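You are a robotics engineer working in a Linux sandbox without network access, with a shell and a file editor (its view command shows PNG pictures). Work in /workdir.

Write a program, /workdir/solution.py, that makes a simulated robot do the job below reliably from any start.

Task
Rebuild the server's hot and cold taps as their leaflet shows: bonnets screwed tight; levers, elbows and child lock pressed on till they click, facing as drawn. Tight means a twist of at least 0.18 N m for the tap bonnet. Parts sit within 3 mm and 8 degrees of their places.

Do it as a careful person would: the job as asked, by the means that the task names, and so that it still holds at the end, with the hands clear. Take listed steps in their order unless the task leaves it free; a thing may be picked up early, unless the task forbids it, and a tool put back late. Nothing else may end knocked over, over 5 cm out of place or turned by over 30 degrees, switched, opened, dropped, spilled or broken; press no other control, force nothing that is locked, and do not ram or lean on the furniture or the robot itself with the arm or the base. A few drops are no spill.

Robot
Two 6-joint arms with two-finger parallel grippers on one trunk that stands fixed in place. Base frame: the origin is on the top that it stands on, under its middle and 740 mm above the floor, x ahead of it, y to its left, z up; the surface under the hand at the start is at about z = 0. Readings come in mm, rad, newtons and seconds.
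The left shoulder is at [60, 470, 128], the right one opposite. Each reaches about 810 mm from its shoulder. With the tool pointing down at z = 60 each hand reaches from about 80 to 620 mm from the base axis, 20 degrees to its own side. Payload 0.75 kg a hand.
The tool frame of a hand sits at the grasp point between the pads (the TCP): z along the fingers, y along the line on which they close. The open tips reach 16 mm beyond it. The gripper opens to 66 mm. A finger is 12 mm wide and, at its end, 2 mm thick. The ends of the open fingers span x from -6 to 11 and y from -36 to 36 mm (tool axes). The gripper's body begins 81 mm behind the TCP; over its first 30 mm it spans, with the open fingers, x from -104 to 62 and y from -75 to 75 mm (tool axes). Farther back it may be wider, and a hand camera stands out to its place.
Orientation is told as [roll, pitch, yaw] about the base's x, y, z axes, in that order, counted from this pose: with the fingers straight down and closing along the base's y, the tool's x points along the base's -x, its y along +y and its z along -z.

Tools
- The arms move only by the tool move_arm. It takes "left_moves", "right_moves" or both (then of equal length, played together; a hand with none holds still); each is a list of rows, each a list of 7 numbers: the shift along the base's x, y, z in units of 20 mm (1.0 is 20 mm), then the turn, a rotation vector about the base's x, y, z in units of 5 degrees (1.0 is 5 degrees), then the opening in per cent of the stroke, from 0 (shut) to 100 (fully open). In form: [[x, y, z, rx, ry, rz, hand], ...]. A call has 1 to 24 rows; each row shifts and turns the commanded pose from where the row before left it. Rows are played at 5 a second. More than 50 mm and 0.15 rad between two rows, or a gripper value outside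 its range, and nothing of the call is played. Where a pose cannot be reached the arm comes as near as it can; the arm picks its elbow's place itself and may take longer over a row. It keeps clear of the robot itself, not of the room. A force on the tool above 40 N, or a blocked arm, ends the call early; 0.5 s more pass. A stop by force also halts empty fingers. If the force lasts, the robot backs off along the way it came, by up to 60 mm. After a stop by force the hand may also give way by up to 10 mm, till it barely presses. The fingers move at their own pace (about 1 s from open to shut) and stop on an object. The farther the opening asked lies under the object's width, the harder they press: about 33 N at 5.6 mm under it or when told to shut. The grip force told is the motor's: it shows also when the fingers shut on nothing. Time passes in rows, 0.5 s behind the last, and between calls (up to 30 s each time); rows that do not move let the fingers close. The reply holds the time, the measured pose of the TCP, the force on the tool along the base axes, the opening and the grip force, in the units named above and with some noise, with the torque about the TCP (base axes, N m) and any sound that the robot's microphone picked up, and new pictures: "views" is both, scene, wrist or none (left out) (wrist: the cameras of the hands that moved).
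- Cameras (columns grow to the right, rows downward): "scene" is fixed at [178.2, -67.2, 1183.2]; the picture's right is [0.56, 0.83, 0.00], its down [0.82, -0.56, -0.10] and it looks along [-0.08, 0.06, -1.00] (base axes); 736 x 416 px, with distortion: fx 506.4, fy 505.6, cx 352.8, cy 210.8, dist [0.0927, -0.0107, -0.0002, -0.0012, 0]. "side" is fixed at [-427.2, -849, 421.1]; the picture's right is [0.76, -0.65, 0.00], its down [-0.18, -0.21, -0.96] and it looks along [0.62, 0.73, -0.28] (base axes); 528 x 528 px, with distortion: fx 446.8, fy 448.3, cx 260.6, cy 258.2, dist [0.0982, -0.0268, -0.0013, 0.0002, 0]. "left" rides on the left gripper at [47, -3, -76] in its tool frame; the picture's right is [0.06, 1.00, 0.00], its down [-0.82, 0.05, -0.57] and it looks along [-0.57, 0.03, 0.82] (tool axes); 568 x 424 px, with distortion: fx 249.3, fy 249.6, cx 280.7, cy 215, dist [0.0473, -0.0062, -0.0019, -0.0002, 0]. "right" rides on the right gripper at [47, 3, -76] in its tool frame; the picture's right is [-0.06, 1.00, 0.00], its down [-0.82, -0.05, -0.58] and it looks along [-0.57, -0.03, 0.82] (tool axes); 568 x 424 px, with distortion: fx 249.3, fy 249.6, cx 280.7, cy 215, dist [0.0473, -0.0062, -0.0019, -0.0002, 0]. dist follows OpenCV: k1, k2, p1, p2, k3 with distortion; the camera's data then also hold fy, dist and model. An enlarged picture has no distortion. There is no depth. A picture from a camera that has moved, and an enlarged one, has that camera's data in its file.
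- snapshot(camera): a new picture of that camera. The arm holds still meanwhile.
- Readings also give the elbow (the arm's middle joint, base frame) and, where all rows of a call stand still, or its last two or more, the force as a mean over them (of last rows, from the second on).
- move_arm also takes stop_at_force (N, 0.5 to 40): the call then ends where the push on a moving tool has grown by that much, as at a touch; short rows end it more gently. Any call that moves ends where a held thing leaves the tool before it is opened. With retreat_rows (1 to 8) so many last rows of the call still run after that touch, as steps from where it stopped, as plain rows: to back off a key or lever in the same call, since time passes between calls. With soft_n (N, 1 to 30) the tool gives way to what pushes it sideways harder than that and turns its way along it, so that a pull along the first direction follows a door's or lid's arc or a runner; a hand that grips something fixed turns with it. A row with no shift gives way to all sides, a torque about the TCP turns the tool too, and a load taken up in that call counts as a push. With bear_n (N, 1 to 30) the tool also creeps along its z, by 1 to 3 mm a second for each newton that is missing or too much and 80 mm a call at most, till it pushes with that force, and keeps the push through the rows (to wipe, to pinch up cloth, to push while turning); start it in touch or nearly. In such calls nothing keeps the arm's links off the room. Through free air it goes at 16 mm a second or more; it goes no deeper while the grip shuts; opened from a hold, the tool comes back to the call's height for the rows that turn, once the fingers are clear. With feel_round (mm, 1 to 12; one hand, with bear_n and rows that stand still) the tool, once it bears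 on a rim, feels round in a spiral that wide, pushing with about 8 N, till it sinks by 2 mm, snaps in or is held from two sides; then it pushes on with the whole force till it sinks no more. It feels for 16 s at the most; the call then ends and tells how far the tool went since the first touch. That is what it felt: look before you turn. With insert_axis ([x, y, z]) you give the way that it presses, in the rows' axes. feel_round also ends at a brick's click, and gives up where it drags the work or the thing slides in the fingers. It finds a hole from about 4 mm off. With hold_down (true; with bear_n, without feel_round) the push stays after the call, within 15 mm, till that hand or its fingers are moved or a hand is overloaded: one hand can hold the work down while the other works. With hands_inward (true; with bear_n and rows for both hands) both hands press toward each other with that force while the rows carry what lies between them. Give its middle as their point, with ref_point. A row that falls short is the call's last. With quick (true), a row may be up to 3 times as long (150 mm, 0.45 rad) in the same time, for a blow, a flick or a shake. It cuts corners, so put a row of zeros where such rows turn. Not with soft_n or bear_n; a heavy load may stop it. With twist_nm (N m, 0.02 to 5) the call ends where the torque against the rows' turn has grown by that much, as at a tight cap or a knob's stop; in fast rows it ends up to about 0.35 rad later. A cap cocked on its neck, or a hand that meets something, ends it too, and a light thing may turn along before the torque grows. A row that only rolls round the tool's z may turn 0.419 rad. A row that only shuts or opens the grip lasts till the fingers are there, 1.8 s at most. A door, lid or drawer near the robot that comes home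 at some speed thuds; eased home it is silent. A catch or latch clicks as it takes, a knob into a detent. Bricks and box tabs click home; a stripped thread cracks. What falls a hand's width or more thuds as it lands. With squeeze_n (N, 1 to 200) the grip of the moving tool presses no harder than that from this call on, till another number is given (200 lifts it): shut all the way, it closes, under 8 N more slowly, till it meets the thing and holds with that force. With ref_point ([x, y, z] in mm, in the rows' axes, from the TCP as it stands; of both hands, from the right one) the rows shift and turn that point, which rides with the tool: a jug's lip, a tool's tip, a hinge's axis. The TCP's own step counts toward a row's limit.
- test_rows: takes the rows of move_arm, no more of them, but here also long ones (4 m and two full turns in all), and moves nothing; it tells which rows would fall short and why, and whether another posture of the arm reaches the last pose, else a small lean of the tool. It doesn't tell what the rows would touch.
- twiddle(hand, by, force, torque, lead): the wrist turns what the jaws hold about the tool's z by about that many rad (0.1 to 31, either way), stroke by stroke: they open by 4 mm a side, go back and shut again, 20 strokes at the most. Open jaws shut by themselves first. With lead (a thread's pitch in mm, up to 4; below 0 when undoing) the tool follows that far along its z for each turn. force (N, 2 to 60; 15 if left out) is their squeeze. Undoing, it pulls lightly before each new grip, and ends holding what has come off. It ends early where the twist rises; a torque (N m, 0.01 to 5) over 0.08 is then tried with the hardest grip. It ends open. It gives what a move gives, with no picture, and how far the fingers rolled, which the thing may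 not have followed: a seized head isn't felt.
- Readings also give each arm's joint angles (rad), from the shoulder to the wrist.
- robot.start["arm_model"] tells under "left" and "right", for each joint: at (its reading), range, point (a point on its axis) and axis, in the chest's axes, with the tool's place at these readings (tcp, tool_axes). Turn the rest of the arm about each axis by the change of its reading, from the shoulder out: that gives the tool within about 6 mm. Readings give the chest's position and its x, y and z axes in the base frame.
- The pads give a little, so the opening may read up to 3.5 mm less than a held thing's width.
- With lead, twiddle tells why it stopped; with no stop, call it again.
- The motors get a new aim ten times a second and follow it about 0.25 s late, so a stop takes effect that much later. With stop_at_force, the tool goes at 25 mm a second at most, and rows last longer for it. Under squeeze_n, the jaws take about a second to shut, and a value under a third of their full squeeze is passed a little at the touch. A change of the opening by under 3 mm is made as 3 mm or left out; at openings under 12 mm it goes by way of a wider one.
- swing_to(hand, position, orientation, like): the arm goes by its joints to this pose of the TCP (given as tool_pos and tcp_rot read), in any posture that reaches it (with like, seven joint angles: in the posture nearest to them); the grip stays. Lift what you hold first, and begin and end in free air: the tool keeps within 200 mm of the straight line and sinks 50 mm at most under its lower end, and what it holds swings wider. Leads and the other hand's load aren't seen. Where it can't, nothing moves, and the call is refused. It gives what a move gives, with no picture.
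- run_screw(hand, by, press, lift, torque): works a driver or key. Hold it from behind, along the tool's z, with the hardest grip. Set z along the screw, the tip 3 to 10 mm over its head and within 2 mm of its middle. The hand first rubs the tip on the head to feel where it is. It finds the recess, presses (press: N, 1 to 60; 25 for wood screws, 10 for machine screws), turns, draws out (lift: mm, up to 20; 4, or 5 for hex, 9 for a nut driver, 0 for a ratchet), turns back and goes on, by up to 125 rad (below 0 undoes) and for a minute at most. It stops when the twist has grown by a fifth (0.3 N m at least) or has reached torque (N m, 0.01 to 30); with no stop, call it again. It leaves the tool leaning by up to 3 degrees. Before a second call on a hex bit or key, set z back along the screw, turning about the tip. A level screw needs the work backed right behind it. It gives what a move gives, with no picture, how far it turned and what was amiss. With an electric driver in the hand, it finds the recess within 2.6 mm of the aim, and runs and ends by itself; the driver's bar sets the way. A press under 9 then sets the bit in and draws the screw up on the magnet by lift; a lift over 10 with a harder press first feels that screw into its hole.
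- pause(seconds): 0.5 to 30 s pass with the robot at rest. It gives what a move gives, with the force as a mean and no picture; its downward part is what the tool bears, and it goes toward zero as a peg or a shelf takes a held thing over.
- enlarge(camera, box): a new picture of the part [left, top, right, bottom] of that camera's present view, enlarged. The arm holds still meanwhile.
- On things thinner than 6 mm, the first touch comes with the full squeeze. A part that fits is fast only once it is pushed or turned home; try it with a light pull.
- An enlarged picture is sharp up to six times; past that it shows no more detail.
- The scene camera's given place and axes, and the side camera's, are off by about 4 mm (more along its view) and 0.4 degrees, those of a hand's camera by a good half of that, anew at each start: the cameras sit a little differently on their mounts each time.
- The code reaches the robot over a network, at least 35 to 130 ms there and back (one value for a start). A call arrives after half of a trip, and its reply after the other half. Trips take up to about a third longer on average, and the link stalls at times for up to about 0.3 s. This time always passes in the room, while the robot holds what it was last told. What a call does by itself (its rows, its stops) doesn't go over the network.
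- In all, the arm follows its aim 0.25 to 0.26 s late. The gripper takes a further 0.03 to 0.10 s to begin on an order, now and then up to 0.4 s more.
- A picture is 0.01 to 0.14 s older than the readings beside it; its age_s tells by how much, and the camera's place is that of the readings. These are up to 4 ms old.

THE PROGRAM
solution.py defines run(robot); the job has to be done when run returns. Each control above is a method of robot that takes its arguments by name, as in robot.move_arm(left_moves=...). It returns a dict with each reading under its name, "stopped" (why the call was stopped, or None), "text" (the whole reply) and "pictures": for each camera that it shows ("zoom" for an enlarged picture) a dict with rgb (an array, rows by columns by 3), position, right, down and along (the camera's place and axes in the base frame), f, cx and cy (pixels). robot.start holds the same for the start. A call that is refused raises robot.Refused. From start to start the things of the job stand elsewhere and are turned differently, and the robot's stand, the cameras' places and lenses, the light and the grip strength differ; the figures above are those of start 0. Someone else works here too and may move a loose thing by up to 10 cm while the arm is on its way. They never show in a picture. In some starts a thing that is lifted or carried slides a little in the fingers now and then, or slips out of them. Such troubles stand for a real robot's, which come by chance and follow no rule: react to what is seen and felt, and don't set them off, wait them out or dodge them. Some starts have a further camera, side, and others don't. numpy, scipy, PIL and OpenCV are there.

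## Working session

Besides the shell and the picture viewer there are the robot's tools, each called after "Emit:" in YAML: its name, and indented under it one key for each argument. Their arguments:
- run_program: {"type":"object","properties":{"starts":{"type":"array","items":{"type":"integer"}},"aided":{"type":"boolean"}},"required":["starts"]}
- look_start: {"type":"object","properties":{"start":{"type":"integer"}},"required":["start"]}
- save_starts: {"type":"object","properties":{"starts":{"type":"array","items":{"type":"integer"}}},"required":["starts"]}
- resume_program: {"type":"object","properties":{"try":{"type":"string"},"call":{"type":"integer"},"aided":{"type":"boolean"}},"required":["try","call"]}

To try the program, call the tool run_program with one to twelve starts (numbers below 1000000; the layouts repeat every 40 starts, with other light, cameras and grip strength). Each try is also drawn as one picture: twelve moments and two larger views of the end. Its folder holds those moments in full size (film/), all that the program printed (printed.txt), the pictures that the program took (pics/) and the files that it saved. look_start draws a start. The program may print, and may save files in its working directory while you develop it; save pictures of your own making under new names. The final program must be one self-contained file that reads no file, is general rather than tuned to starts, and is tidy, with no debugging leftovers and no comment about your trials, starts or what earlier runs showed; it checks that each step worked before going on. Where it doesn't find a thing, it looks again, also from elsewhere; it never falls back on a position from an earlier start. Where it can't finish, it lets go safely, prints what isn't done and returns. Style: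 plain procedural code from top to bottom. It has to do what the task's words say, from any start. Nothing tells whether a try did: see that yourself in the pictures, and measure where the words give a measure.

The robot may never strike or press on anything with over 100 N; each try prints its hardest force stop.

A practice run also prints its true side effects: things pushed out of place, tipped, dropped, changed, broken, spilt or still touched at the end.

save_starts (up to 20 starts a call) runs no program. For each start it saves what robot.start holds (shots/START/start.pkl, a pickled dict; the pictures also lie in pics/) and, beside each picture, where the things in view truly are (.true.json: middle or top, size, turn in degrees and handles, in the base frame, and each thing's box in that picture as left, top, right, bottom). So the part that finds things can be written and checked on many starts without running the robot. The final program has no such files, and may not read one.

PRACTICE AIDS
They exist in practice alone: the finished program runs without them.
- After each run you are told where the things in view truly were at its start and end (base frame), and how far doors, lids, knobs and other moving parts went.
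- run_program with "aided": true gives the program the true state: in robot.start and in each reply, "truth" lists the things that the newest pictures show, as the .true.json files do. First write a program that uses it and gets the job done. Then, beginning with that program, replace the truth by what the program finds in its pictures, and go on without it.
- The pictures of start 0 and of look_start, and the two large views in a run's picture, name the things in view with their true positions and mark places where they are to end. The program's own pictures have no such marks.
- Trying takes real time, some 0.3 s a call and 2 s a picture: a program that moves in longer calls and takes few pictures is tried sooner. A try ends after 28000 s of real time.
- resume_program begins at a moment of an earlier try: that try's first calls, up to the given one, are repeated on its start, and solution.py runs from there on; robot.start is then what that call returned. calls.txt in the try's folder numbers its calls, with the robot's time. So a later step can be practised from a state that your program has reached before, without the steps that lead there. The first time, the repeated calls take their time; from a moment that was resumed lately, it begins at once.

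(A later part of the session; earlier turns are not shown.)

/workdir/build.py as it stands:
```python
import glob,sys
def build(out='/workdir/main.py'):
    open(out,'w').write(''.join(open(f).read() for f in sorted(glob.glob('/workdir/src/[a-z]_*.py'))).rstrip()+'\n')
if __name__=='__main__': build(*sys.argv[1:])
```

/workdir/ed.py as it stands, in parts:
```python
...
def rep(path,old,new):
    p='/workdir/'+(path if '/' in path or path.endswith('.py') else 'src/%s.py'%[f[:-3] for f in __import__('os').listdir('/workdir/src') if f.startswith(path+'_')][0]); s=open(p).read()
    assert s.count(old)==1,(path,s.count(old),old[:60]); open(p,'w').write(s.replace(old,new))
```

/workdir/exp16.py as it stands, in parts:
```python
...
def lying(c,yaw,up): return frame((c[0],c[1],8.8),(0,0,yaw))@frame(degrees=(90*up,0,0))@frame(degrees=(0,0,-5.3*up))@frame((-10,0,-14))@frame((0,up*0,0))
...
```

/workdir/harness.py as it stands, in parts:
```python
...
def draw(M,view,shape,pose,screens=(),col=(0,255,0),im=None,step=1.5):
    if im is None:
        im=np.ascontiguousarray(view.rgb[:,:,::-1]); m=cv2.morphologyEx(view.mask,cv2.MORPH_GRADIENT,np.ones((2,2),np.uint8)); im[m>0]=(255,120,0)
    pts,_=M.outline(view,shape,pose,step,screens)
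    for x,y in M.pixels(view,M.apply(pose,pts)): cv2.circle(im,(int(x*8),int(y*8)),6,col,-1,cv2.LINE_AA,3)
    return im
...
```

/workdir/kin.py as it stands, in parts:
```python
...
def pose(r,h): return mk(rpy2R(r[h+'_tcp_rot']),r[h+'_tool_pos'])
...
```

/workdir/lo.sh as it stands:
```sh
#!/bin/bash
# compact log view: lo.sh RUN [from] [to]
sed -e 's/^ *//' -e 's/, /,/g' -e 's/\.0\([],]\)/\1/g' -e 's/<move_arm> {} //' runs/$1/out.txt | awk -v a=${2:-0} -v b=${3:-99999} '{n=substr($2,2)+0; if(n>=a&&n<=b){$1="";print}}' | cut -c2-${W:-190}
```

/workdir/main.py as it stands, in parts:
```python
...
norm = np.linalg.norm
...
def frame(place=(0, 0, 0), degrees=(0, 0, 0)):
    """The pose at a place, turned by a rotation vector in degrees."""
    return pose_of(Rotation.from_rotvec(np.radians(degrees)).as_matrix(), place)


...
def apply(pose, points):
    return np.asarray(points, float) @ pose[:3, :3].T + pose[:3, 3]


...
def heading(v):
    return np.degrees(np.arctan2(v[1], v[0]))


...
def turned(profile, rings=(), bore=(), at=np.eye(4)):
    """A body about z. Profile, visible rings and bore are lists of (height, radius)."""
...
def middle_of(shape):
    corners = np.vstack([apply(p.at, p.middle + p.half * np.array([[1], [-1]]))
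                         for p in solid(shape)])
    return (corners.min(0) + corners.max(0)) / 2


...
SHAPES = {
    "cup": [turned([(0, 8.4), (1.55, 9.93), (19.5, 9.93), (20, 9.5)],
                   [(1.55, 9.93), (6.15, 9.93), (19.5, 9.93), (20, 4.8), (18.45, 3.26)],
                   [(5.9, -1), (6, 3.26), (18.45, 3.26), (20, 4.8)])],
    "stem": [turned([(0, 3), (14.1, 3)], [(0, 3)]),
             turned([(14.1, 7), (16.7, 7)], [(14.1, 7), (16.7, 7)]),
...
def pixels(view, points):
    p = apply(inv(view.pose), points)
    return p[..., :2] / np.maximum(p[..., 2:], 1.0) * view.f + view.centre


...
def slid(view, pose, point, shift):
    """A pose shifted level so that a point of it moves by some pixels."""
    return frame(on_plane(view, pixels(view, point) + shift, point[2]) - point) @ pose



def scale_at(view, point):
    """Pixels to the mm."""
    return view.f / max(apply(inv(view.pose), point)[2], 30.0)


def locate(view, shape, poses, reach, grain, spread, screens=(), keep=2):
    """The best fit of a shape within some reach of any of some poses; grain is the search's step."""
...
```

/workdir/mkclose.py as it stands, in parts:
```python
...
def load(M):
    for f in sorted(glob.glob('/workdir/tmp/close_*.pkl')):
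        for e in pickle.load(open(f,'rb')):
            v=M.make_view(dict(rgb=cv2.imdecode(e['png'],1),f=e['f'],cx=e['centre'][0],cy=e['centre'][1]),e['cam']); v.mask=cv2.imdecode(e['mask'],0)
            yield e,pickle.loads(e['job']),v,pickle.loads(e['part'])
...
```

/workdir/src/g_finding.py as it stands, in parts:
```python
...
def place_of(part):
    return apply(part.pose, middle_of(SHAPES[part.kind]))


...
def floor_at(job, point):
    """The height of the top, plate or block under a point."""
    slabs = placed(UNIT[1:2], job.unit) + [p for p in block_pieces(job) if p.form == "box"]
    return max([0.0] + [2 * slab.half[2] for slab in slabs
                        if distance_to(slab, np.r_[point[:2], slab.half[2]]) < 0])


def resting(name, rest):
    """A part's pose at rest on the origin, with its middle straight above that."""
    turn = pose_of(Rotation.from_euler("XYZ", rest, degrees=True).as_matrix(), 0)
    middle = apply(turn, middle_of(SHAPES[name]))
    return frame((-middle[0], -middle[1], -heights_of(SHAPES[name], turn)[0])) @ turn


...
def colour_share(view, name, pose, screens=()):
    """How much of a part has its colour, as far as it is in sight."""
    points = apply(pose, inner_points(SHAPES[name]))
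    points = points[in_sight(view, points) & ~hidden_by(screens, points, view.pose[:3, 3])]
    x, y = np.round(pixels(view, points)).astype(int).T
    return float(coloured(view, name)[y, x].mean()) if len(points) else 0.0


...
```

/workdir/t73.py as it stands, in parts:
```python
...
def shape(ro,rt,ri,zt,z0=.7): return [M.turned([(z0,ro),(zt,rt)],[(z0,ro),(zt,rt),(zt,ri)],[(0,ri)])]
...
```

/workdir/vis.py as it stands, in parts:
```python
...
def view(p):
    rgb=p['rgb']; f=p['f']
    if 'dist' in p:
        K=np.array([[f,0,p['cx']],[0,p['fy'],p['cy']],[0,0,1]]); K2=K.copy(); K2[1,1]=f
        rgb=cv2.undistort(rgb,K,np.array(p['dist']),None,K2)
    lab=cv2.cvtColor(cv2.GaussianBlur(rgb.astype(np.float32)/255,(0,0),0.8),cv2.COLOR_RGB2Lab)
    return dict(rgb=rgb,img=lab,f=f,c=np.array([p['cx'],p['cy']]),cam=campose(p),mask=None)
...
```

```bash
cd /workdir && cat ed.py && cat > tmp/e.py <<'E'
from ed import rep
rep('b','''[turned([(0.7, 6.5), (15, 6.5)], [(0.7, 6.5), (15, 6.5), (15, 5.05)], [(0, 5.05)])]''','''[turned([(0.7, 6.3), (15, 6.3)], [(0.7, 6.3), (15, 6.3), (15, 5.05)], [(0, 5.05)])]''')
E
PYTHONPATH=. python tmp/e.py && python build.py && cat > t74.py <<'E'
import pickle,numpy as np,cv2,harness as H,main as M,mkclose,sys
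ims=[]
def coils(view,point):
    x, y = np.meshgrid(*[np.arange(-24, 24, 0.5)] * 2)
    u = M.pixels(view, point + np.stack([x, y, 0 * x], -1)).astype(np.float32)
    light = cv2.remap(view.rgb, u, None, cv2.INTER_LINEAR, None, cv2.BORDER_REPLICATE).mean(2)
    light -= cv2.GaussianBlur(light, (0, 0), 3)
    unrest = np.sqrt(cv2.GaussianBlur(light ** 2, (0, 0), 7)) + 8
    turns, stripes = np.radians(np.arange(0, 180, 4)), []
    for turn in turns:
        phase = (x * np.cos(turn) + y * np.sin(turn)) * 2 * np.pi / M.COIL_PITCH
        wave = cv2.GaussianBlur(np.dstack([light * np.cos(phase), light * np.sin(phase)]), (0, 0), 7)
        stripes.append(M.norm(wave, axis=2) * (np.hypot(x, y) < 14))
    k, i, j = np.unravel_index(np.argmax(stripes), np.shape(stripes))
    return round(stripes[k][i, j]/unrest[i, j],2),int(np.degrees(turns[k]))
for e,job,v,p in mkclose.load(M):
    if p.kind!='spring' or e['what']!='closer' and p.pose[2,2]>.5: continue
    T=[t for t in e['truth'] or [] if 'spring' in t['name'] and np.linalg.norm(np.array(t['centre'])-M.place_of(p))<15]
    pl=M.place_of(p) if not T else np.array(T[0]['centre']); c=coils(v,np.r_[pl[:2],11]); at=M.resting('spring',M.LYING); fl=M.floor_at(job,pl)
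    r=M.locate(v,M.SHAPES['spring'],[M.frame((*pl[:2],fl),(0,0,t))@at for t in range(0,180,12)],10,1.6,(4,4,.7,1,1,7))
    r2=M.locate(v,M.SHAPES['spring'],[M.frame((*pl[:2],fl))],10,.8,(4,4,.7,1,1,7))
    print(e['run'],e['n'],e['what'],T and (T[0]['tilt'],T[0]['yaw']),'coils',c,'lying q%.2f head %d col%.2f'%(r.quality,M.heading(r.pose[:3,2])%180,M.colour_share(v,'spring',r.pose)),'up q%.2f'%r2.quality)
    if T and T[0]['tilt']>20:
        u=M.pixels(v,pl).astype(int); s=int(M.scale_at(v,pl)*16); im=np.pad(H.draw(M,v,M.SHAPES['spring'],r.pose,step=2.5),((200,200),(200,200),(0,0)))[u[1]+200-s:u[1]+200+s,u[0]+200-s:u[0]+200+s]; ims.append(cv2.resize(im,(200,200)))
cv2.imwrite('tmp/a.png',np.vstack([np.hstack(ims[i:i+9]+[ims[0]*0]*(9-len(ims[i:i+9]))) for i in range(0,len(ims),9)]))
E
timeout 550 python t74.py | sed 's/_start//'
```

```text
"""dev: exact-once replacement helper"""
def rep(path,old,new):
    p='/workdir/'+(path if '/' in path or path.endswith('.py') else 'src/%s.py'%[f[:-3] for f in __import__('os').listdir('/workdir/src') if f.startswith(path+'_')][0]); s=open(p).read()
    assert s.count(old)==1,(path,s.count(old),old[:60]); open(p,'w').write(s.replace(old,new))
0421004 182 closer (0, 4.0) coils (np.float64(0.15), 164) lying q0.33 head 136 col0.50 up q0.79
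0421004 205 closer (0, 78.0) coils (np.float64(0.15), 44) lying q0.36 head 144 col0.69 up q0.82
0421005 162 closer (0, -24.0) coils (np.float64(0.15), 164) lying q0.41 head 163 col0.19 up q0.79
0421005 169 closer [] coils (np.float64(0.02), 8) lying q0.10 head 35 col0.00 up q0.08
0421005 244 closer [] coils (np.float64(0.12), 16) lying q0.50 head 153 col1.00 up q0.38
0421008 211 closer [] coils (np.float64(0.02), 172) lying q0.04 head 59 col0.00 up q0.05
0421010 47 closer [] coils (np.float64(0.2), 88) lying q0.41 head 90 col0.98 up q0.26
0421010 181 closer (0, 99.0) coils (np.float64(0.18), 0) lying q0.39 head 87 col1.00 up q0.79
0421010 205 closer (0, 80.0) coils (np.float64(0.15), 44) lying q0.31 head 24 col0.62 up q0.75
0421014 171 closer (0, 91.0) coils (np.float64(0.18), 68) lying q0.44 head 174 col0.98 up q0.65
0421016 177 closer (0, 50.0) coils (np.float64(0.13), 36) lying q0.38 head 154 col0.40 up q0.72
0421016 182 closer (0, 50.0) coils (np.float64(0.15), 136) lying q0.39 head 120 col0.31 up q0.75
0421016 187 closer (0, 50.0) coils (np.float64(0.14), 132) lying q0.40 head 159 col0.21 up q0.78
0421016 190 closer (0, -15.0) coils (np.float64(0.12), 36) lying q0.33 head 145 col0.67 up q0.77
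0421016 241 closer (0, 50.0) coils (np.float64(0.14), 28) lying q0.34 head 153 col0.33 up q0.76
0421017 40 closer [] coils (np.float64(0.14), 100) lying q0.28 head 121 col0.12 up q0.24
0431009 155 closer (0, -131.0) coils (np.float64(0.15), 96) lying q0.41 head 156 col0.50 up q0.75
0431009 180 closer (0, 88.0) coils (np.float64(0.16), 160) lying q0.33 head 133 col0.75 up q0.80
0431011 140 closer (0, 34.0) coils (np.float64(0.14), 44) lying q0.35 head 132 col0.65 up q0.71
0431011 142 closer (0, 79.0) coils (np.float64(0.16), 156) lying q0.29 head 71 col0.75 up q0.54
0431011 183 closer [] coils (np.float64(0.02), 148) lying q0.03 head 0 col0.00 up q0.03
0431013 189 closer (0, -177.0) coils (np.float64(0.22), 0) lying q0.45 head 14 col0.65 up q0.74
0431015 148 closer (0, -74.0) coils (np.float64(0.15), 168) lying q0.52 head 46 col0.77 up q0.78
0431015 150 closer (0, -27.0) coils (np.float64(0.14), 20) lying q0.35 head 37 col0.60 up q0.78
0431016 184 closer (0, -15.0) coils (np.float64(0.14), 160) lying q0.30 head 145 col0.56 up q0.76
0431016 262 closer (0, 167.0) coils (np.float64(0.16), 119) lying q0.46 head 141 col0.35 up q0.63
0431018 180 closer (0, -47.0) coils (np.float64(0.14), 24) lying q0.41 head 62 col0.58 up q0.72
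0431018 207 closer (0, 145.0) coils (np.float64(0.16), 116) lying q0.37 head 145 col0.54 up q0.67
0431019 145 closer (0, 1.0) coils (np.float64(0.16), 24) lying q0.36 head 145 col0.69 up q0.82
0431019 173 closer (0, -19.0) coils (np.float64(0.13), 136) lying q0.40 head 21 col1.00 up q0.76
0431020 152 closer (0, -18.0) coils (np.float64(0.14), 144) lying q0.33 head 47 col0.54 up q0.78
0431020 181 closer (0, -151.0) coils (np.float64(0.15), 108) lying q0.36 head 154 col0.58 up q0.75
0431022 232 closer (90, 85.0) coils (np.float64(0.45), 0) lying q0.58 head 84 col1.00 up q0.45
0431022 235 look (90, 85.0) coils (np.float64(0.32), 168) lying q0.48 head 85 col0.96 up q0.45
0431022 237 look (90, 85.0) coils (np.float64(0.29), 172) lying q0.39 head 84 col0.83 up q0.49
0431022 248 closer (90, 85.0) coils (np.float64(0.39), 176) lying q0.42 head 84 col1.00 up q0.56
0431022 250 look (90, 85.0) coils (np.float64(0.3), 0) lying q0.58 head 83 col0.96 up q0.47
0431022 252 look (90, 85.0) coils (np.float64(0.37), 176) lying q0.45 head 100 col0.83 up q0.38
0431022 271 closer (90, -120.0) coils (np.float64(0.43), 160) lying q0.41 head 158 col0.79 up q0.48
0431022 276 look (90, -120.0) coils (np.float64(0.26), 160) lying q0.71 head 149 col0.62 up q0.47
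0431022 278 look (90, -120.0) coils (np.float64(0.3), 136) lying q0.67 head 150 col0.75 up q0.36
0431026 42 closer [] coils (np.float64(0.08), 4) lying q0.39 head 144 col0.27 up q0.25
0431026 46 closer [] coils (np.float64(0.22), 32) lying q0.29 head 98 col0.23 up q0.24
0431026 196 look (90, 85.0) coils (np.float64(0.4), 172) lying q0.43 head 166 col0.65 up q0.39
0431026 198 look (90, 85.0) coils (np.float64(0.29), 156) lying q0.29 head 83 col0.81 up q0.25
0431026 213 closer (90, 60.0) coils (np.float64(0.44), 156) lying q0.50 head 59 col0.67 up q0.43
0431026 216 look (90, 60.0) coils (np.float64(0.34), 156) lying q0.44 head 146 col0.69 up q0.44
0431026 218 look (90, 60.0) coils (np.float64(0.33), 152) lying q0.47 head 35 col0.67 up q0.41
0431026 263 closer (90, 0.0) coils (np.float64(0.33), 104) lying q0.53 head 88 col0.50 up q0.49
0431026 284 closer [] coils (np.float64(0.09), 148) lying q0.35 head 156 col0.23 up q0.45
0431026 309 look (90, 0.0) coils (np.float64(0.3), 104) lying q0.53 head 91 col0.58 up q0.49
0431026 311 look (90, 0.0) coils (np.float64(0.25), 88) lying q0.57 head 87 col0.67 up q0.39
0431039 160 closer (0, -179.0) coils (np.float64(0.15), 164) lying q0.33 head 144 col0.65 up q0.73
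0431039 188 closer (0, -97.0) coils (np.float64(0.15), 119) lying q0.34 head 133 col0.73 up q0.70
0431039 210 closer [] coils (np.float64(0.09), 0) lying q0.54 head 0 col0.00 up q0.19
```

View /workdir/tmp/a.png

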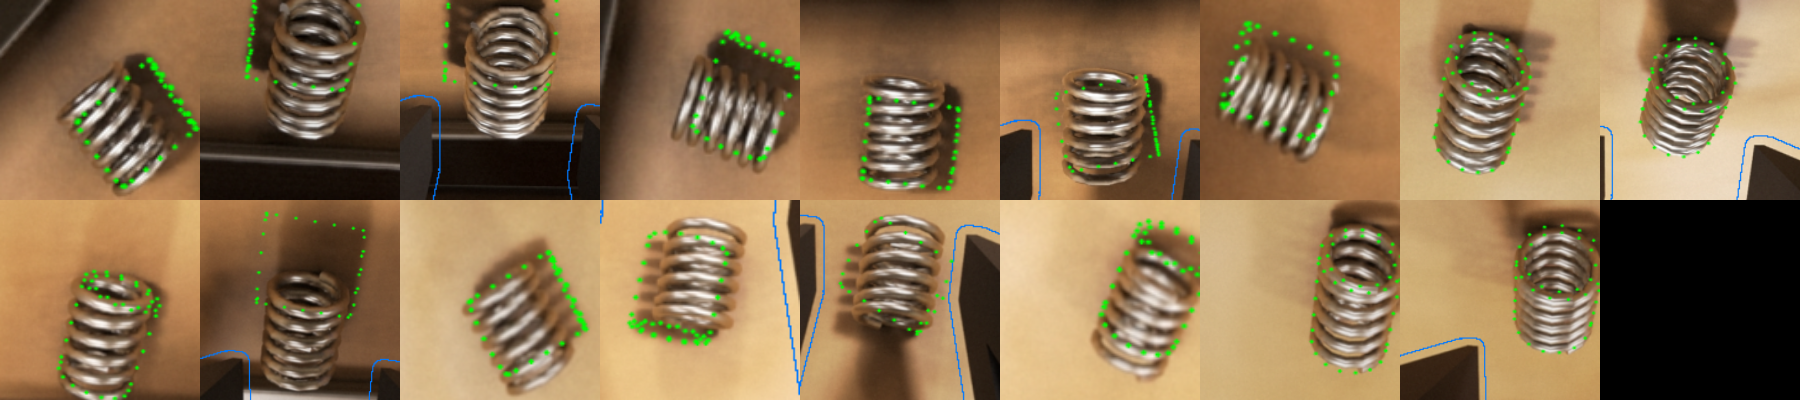

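```bash
cd /workdir && W=150 ./lo.sh 043_start1022 228 305; echo; W=150 ./lo.sh 043_start1026 190 330
```

```text
#232 closer spring[407,96,6] q0.86 up-0.0 -> ['spring[411,98,6] q0.90 up-0.0n'] pic46
#232 == spring[411,98,6] q0.90 up-0.0n side 1 left cost 8.5 4.2 sort [0,60,0] q [-0.7,1.1,0.6,-0.3,1.9,2.4]
#235 look True q0.67 col0.90 d [0.8,-3.5,0.2] pic47
#237 look True q0.68 col0.65 d [0.1,0.1,-0.4] pic48
#240 grip w12.4 f8.2 miss [0.2,0.3]
#243 held q0.81 w12.4 d [0.4,0.2,-0.2] [0,-1,0] pic49
#243 PUT BACK spring
#246 MOVE FAILED
#248 closer spring[412,95,6] q1.00 up0.0 -> ['spring[414,98,6] q0.83 up-0.0n'] pic50
#248 == spring[414,98,6] q0.83 up-0.0n side None left cost 10.5 0.5 sort [0,90,0] q [-0.8,0.7,1.3,0,1.2,-0.7]
#250 look True q0.55 col1.00 d [-2.7,-0.7,-0.1] pic51
#252 look True q0.59 col0.62 d [-1,-2.1,-0.2] pic52
#255 grip w12.2 f10.1 miss [0.9,1.2]
#258 held q0.62 w12.2 d [0.1,-0.1,-0.5] [0,-1,1] pic53
#261 held q0.53 w12.2 d [-0.2,0.1,-0.3] [0,-1,0] pic54
#266 put down [13,144,6] TRUE [17,145] z[-3,15] yaw-120 tilt90
#271 closer spring[20,140,7] q1.00 up0.0 -> ['spring[21,143,7] q0.81 up0.0n'] pic55
#271 == spring[21,143,7] q0.81 up0.0n side 1 left cost 6.6 3.6 sort [0,52,0] q [-2.1,0.2,2.2,0.8,1,-2.3]
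#276 look True q0.52 col0.71 d [-5.1,-1.9,-0.3] pic56
#278 look True q0.72 col0.73 d [0.8,1.1,-1.1] pic57
#281 grip w12.4 f5.8 miss [0.7,0.3]
#284 held q0.69 w12.4 d [0.5,-0,0.5] [0,0,0] pic58
#286 held q0.69 w12.4 d [-0.2,-0.1,-0] [0,2,0] pic59
#288 held q0.81 w12.4 d [-0,0,-0.1] [0,0,0] pic60
#291 lowered True us q0.76 [0.6,-1,-0.5] from [-0.3,-0,-1.4] to [-0.3,0.7,-0.3] dF [12,-9,4] w12.4 lean 50
#295 INSPECT spring 1 True q0.76 col0.73 [-0.6,0.1,-0.8] tilt0 turn0 us q0.81 [-0.1,-0.5,0.2] pic61 TRUE [291,138] z[73,89] yaw-113 tilt0
#295 STEP ring cpu 125
#297 closer ring[319,419,20] q0.77 -> ['ring[337,-175,19] q1.06n','ring[319,419,22] q0.95n'] pic62
#297 == ring[319,419,22] q0.95n side 1 left cost 3.1 0.7 sort [0,0,0] q [-0.1,-0.1,2.4,0,0.8,0.1]
#299 look True q0.79 col1.00 d [-0.5,0.6,0.4] pic63
#301 look True q0.77 col1.00 d [-0.4,0.4,-0.1] pic64
#304 grip w4.6 f10.1 miss [1,0.5]

#190 lowered True us q0.75 [-0.2,-0.5,-0.2] from [-0.5,-0.1,-1] to [-0.2,0.2,0.3] dF [4,-7,8] w12.4 lean 5
#194 INSPECT spring 1 True q0.75 col0.83 [0.3,1,1.7] tilt0 turn0 us q0.77 [-0.6,-0.1,0.1] pic35 TRUE [342,139] z[73,89] yaw113 tilt0
#194 == spring[300,81,6] q1.01 up0.0n side None left cost 10.8 1.1 sort [0,-105,0] q [-1.1,0.4,1.7,0.3,0.9,-1.3]
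#196 look True q0.48 col0.71 d [-5,7.7,-0] pic36
#198 look True q0.64 col0.88 d [0.4,-2.7,-0.2] pic37
#202 grip w12.4 f9.6 miss [0.2,0.3]
#205 held q0.72 w12.4 d [-0.1,0.1,0.4] [0,-1,0] pic38
#207 held q0.68 w12.4 d [-0.2,0,0.6] [0,0,0] pic39
#211 put down [33,124,6] TRUE [35,122] z[-3,15] yaw60 tilt90
#213 closer spring[40,120,7] q1.00 up0.0 -> ['spring[39,124,7] q0.82 up-0.0n'] pic40
#213 == spring[39,124,7] q0.82 up-0.0n side -1 left cost 6.0 3.6 sort [0,-45,0] q [-2.1,0.3,2.2,1,1,0.8]
#216 look True q0.49 col0.58 d [-0.7,0.9,-0] pic41
#218 look True q0.48 col0.58 d [0.5,-4.4,0] pic42
#222 grip w12.4 f10.6 miss [1,0.2]
#225 held q0.62 w12.4 d [-0.3,0,1] [1,2,-1] pic43
#228 held q0.67 w12.4 d [0.1,0,-0.2] [0,-1,0] pic44
#230 held q0.60 w12.4 d [0.2,0,-0] [0,0,0] pic45
#232 lowered True us q0.68 [0.1,-0.1,-0.4] from [0.2,0,1.4] to [1.8,-2.8,7.8] dF [2,0,4] w12.4 lean 45
#238 INSPECT spring -1 False q0.82 col0.58 [2,-3.1,24.8] tilt0 turn-45 us q0.81 [0.9,-0.5,-0.5] pic46 TRUE [342,139] z[73,89] yaw113 tilt0
#245 INSPECT spring -1 False q1.00 col0.58 [0,0,0] tilt0 turn0 us q0.78 [-0.2,0.3,0.6] pic47 TRUE [342,139] z[73,89] yaw113 tilt0
#260 SEARCHED ['spring'] missing [] ['spring[265,-71,7] q0.67']
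#263 closer spring[265,-71,7] q0.67 -> [] pic48
#267 INSPECT spring -1 False q1.00 col0.77 [0,0,0] tilt0 turn0 us q0.80 [0.8,-0.4,-0.1] pic49 TRUE [342,139] z[73,89] yaw113 tilt0
#284 closer spring[449,274,15] q0.53 -> ['spring[265,-71,7] q0.50','spring[429,-134,15] q0.50','spring[489,13,7] q0.50'] pic50
#305 SEARCHED ['spring'] missing [] ['spring[262,-75,7] q0.70 up0.0n']
#305 == spring[262,-75,7] q0.70 up0.0n side -1 left cost 5.8 2.3 sort [0,52,0] q [-1.1,0.6,1.6,-0.5,0.4,0.8]
#309 look True q0.65 col0.54 d [1.4,-2.5,-0.3] pic51
#311 look True q0.62 col0.65 d [0.2,0.7,-0.1] pic52
#315 grip w12.4 f9.9 miss [0.8,1.1]
#318 held q0.70 w12.4 d [-0.7,0.2,3.7] [0,1,0] pic53
#321 held q0.65 w12.4 d [-0.1,-0.1,-0.6] [0,-1,0] pic54
#323 held q0.61 w12.4 d [0.1,-0.1,-0.2] [0,0,0] pic55
#330 lowered True us q0.69 [1,-0.3,-0.2] from [-0.3,-0,-0.7] to [1.2,0.1,-0] dF [20,-13,6] w12.4 lean 53
```

```bash
cd /workdir && cat > t75.py <<'E'
import pickle,numpy as np,cv2,harness as H,main as M,mkclose,sys
D=[]
for e,job,v,p in mkclose.load(M):
    if p.kind!='spring': continue
    T=[t for t in e['truth'] or [] if 'spring' in t['name'] and np.linalg.norm(np.array(t['centre'])-M.place_of(p))<15]
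    if T and T[0]['tilt']>20: D.append((e,job,v,p,T[0]))
pickle.dump(D,open('tmp/lying.pkl','wb'))
E
python t75.py; cat > t76.py <<'E'
import pickle,numpy as np,cv2,harness as H,main as M,sys
D=pickle.load(open('tmp/lying.pkl','rb'))
base=M.SHAPES['spring']
rings=[M.turned([(0.7,6.3),(15,6.3)],[(z,6.3) for z in np.linspace(.7,15,6)]+[(15,5.05),(0.7,5.05)],[(0,5.05)])]
rows=[]
for sh in (base,rings):
    ims=[];E=[]
    for e,job,v,p,t in D:
        pl=np.array(t['centre']); at=M.resting('spring',M.LYING); fl=M.floor_at(job,pl)
        r=M.locate(v,sh,[M.frame((*pl[:2],fl),(0,0,t['yaw']+90))@at],12,0.6,M.RESTING)
        E.append((round(r.quality,2),*(M.apply(r.pose,[0,0,8])-pl)[:2].round(1).tolist()))
        u=M.pixels(v,pl).astype(int); s=int(M.scale_at(v,pl)*18); im=np.pad(H.draw(M,v,base,r.pose,step=1.5),((200,200),(200,200),(0,0)))[u[1]+200-s:u[1]+200+s,u[0]+200-s:u[0]+200+s]; ims.append(cv2.resize(im,(200,200)))
    print(E); rows+=[np.hstack(ims[i:i+9]+[ims[0]*0]*(9-len(ims[i:i+9]))) for i in range(0,len(ims),9)]
cv2.imwrite('tmp/a.png',np.vstack(rows))
E
python t76.py
```

```text
[(0.55, -9.0, 1.6), (0.56, 6.4, -1.3), (0.62, 6.4, -1.0), (0.47, -9.2, 2.7), (0.52, 5.1, 2.6), (0.57, 4.1, 0.2), (0.47, 4.4, -0.4), (0.75, -0.6, -3.3), (0.74, -0.8, -2.4), (0.52, 6.0, 0.6), (0.55, 5.7, 0.3), (0.47, 4.0, 1.9), (0.47, 2.8, 2.5), (0.56, 3.8, -1.1), (0.55, 7.0, 5.9), (0.57, 8.4, 1.6), (0.54, 8.7, 2.1)]
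[(0.47, 5.7, 2.7), (0.58, 8.1, -1.1), (0.56, 7.3, -0.9), (0.61, 5.7, 3.5), (0.49, 4.8, 2.7), (0.53, 4.2, 0.1), (0.57, 4.2, -0.1), (0.66, -0.7, -3.3), (0.7, -1.2, -2.2), (0.53, 4.9, 1.3), (0.6, 5.7, 0.3), (0.54, 4.0, 1.9), (0.5, 2.5, 2.6), (0.53, 3.7, -0.9), (0.55, 7.0, 5.9), (0.56, 8.5, 1.5), (0.59, 8.6, 4.7)]
```

View /workdir/tmp/a.png

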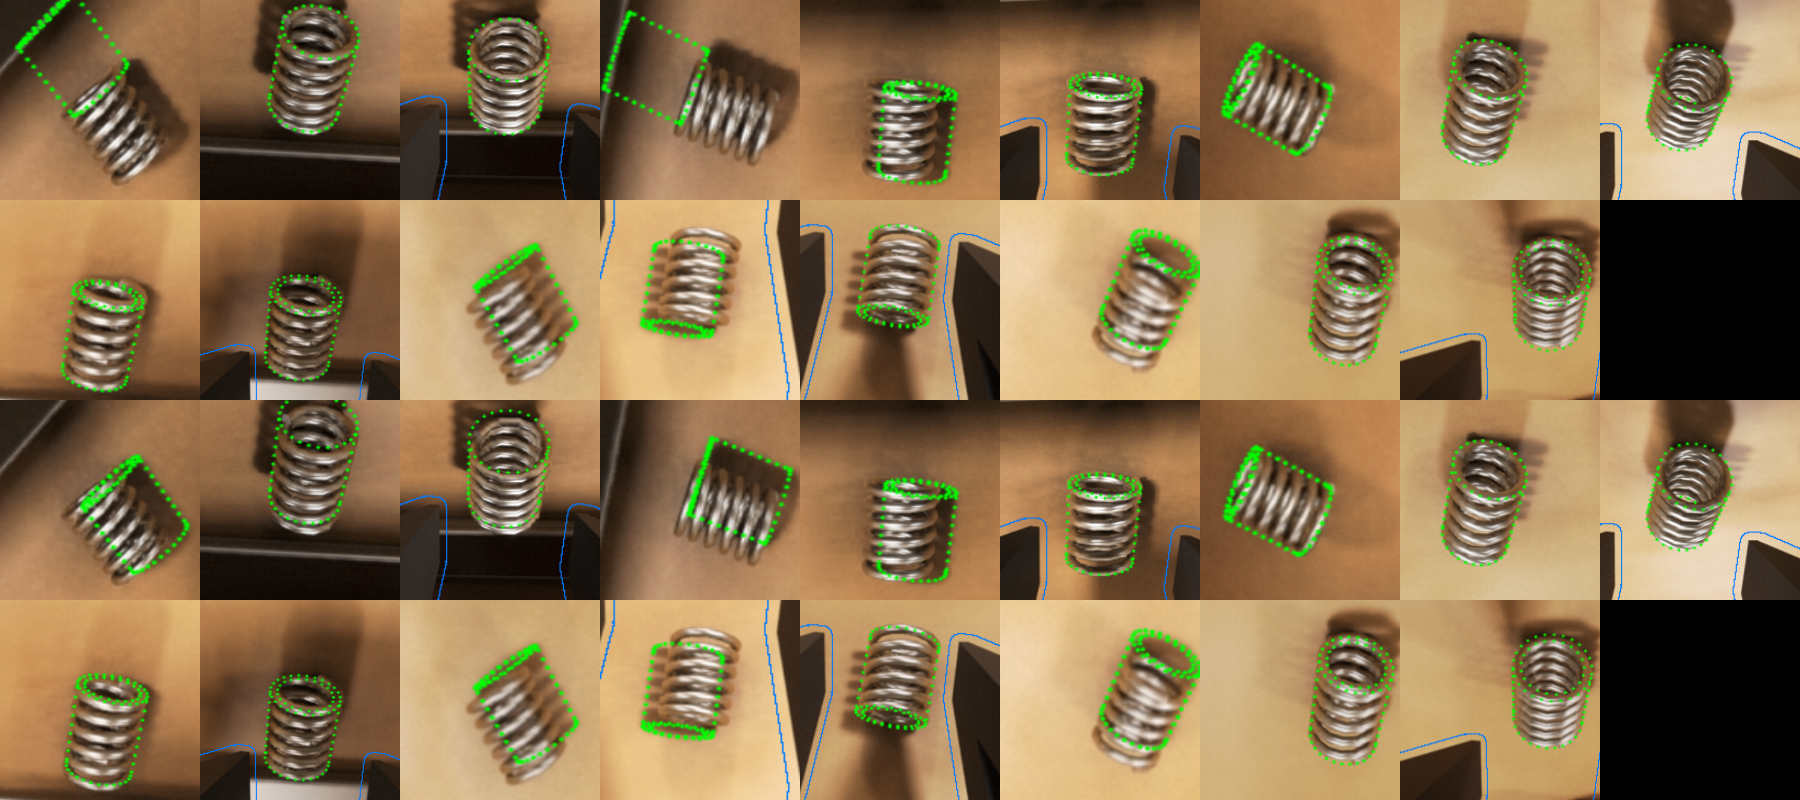

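```bash
cd /workdir && cat > t76.py <<'E'
import pickle,numpy as np,cv2,harness as H,main as M,sys
D=pickle.load(open('tmp/lying.pkl','rb'))
base=M.SHAPES['spring']
def on_coils(view,pose,reach):
    middle=M.apply(pose,M.middle_of(base)); scale=M.scale_at(view,middle)
    light=view.lab[...,0]; k=int(scale*1.2)*2+1
    glitter=np.minimum(cv2.morphologyEx(light,cv2.MORPH_TOPHAT,np.ones((k,k),np.uint8)),25)*(view.mask==0)
    glitter=cv2.dilate(glitter,np.ones((k//2+1,)*2,np.uint8))
    glitter=cv2.GaussianBlur(glitter,(0,0),4*scale)
    u=M.pixels(view,middle); y,x=np.indices(glitter.shape)
    i=np.argmax(glitter*(np.hypot(x-u[0],y-u[1])<reach*scale))
    return M.slid(view,pose,middle,np.array([x.flat[i],y.flat[i]])-u)
rows=[]
for mode in (0,1):
    ims=[];E=[]
    for e,job,v,p,t in D:
        pl=np.array(t['centre']); at=M.resting('spring',M.LYING); fl=M.floor_at(job,pl)
        pose=on_coils(v,M.frame((*pl[:2],fl),(0,0,t['yaw']+90))@at,14)
        r=M.locate(v,base,[pose],1.5,0.6,(1.5,1.5,.8,.6,.6,4)) if mode else M.Record(pose=pose,quality=0)
        E.append((round(r.quality,2),*(M.apply(r.pose,[0,0,8])-pl)[:2].round(1).tolist()))
        u=M.pixels(v,pl).astype(int); s=int(M.scale_at(v,pl)*18); im=np.pad(H.draw(M,v,base,r.pose,step=1.5),((200,200),(200,200),(0,0)))[u[1]+200-s:u[1]+200+s,u[0]+200-s:u[0]+200+s]; ims.append(cv2.resize(im,(200,200)))
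    print(E); rows+=[np.hstack(ims[i:i+9]+[ims[0]*0]*(9-len(ims[i:i+9]))) for i in range(0,len(ims),9)]
cv2.imwrite('tmp/a.png',np.vstack(rows))
E
python t76.py
```

```text
[(0, 4.7, -0.7), (0, 5.9, -1.2), (0, 6.7, -0.9), (0, 4.4, -0.4), (0, 4.1, 0.3), (0, 4.1, 0.6), (0, 4.5, 0.3), (0, 0.9, -3.6), (0, -1.8, -1.7), (0, 5.7, 0.9), (0, 5.8, 0.2), (0, 4.2, -1.4), (0, 4.1, -0.3), (0, 4.3, -0.6), (0, 7.4, 0.4), (0, 8.9, -0.7), (0, 8.9, 3.7)]
[(0.62, 4.6, -1.2), (0.54, 6.0, -1.2), (0.62, 6.4, -1.0), (0.75, 3.8, -0.5), (0.53, 5.1, -0.3), (0.56, 4.1, 0.2), (0.47, 4.4, -0.4), (0.75, -0.5, -3.3), (0.75, -0.9, -2.3), (0.51, 4.6, 0.9), (0.51, 6.7, 0.2), (0.61, 5.1, -2.5), (0.55, 4.3, -1.5), (0.56, 3.8, -1.1), (0.61, 6.9, 1.8), (0.56, 8.4, 1.4), (0.54, 8.7, 2.2)]
```

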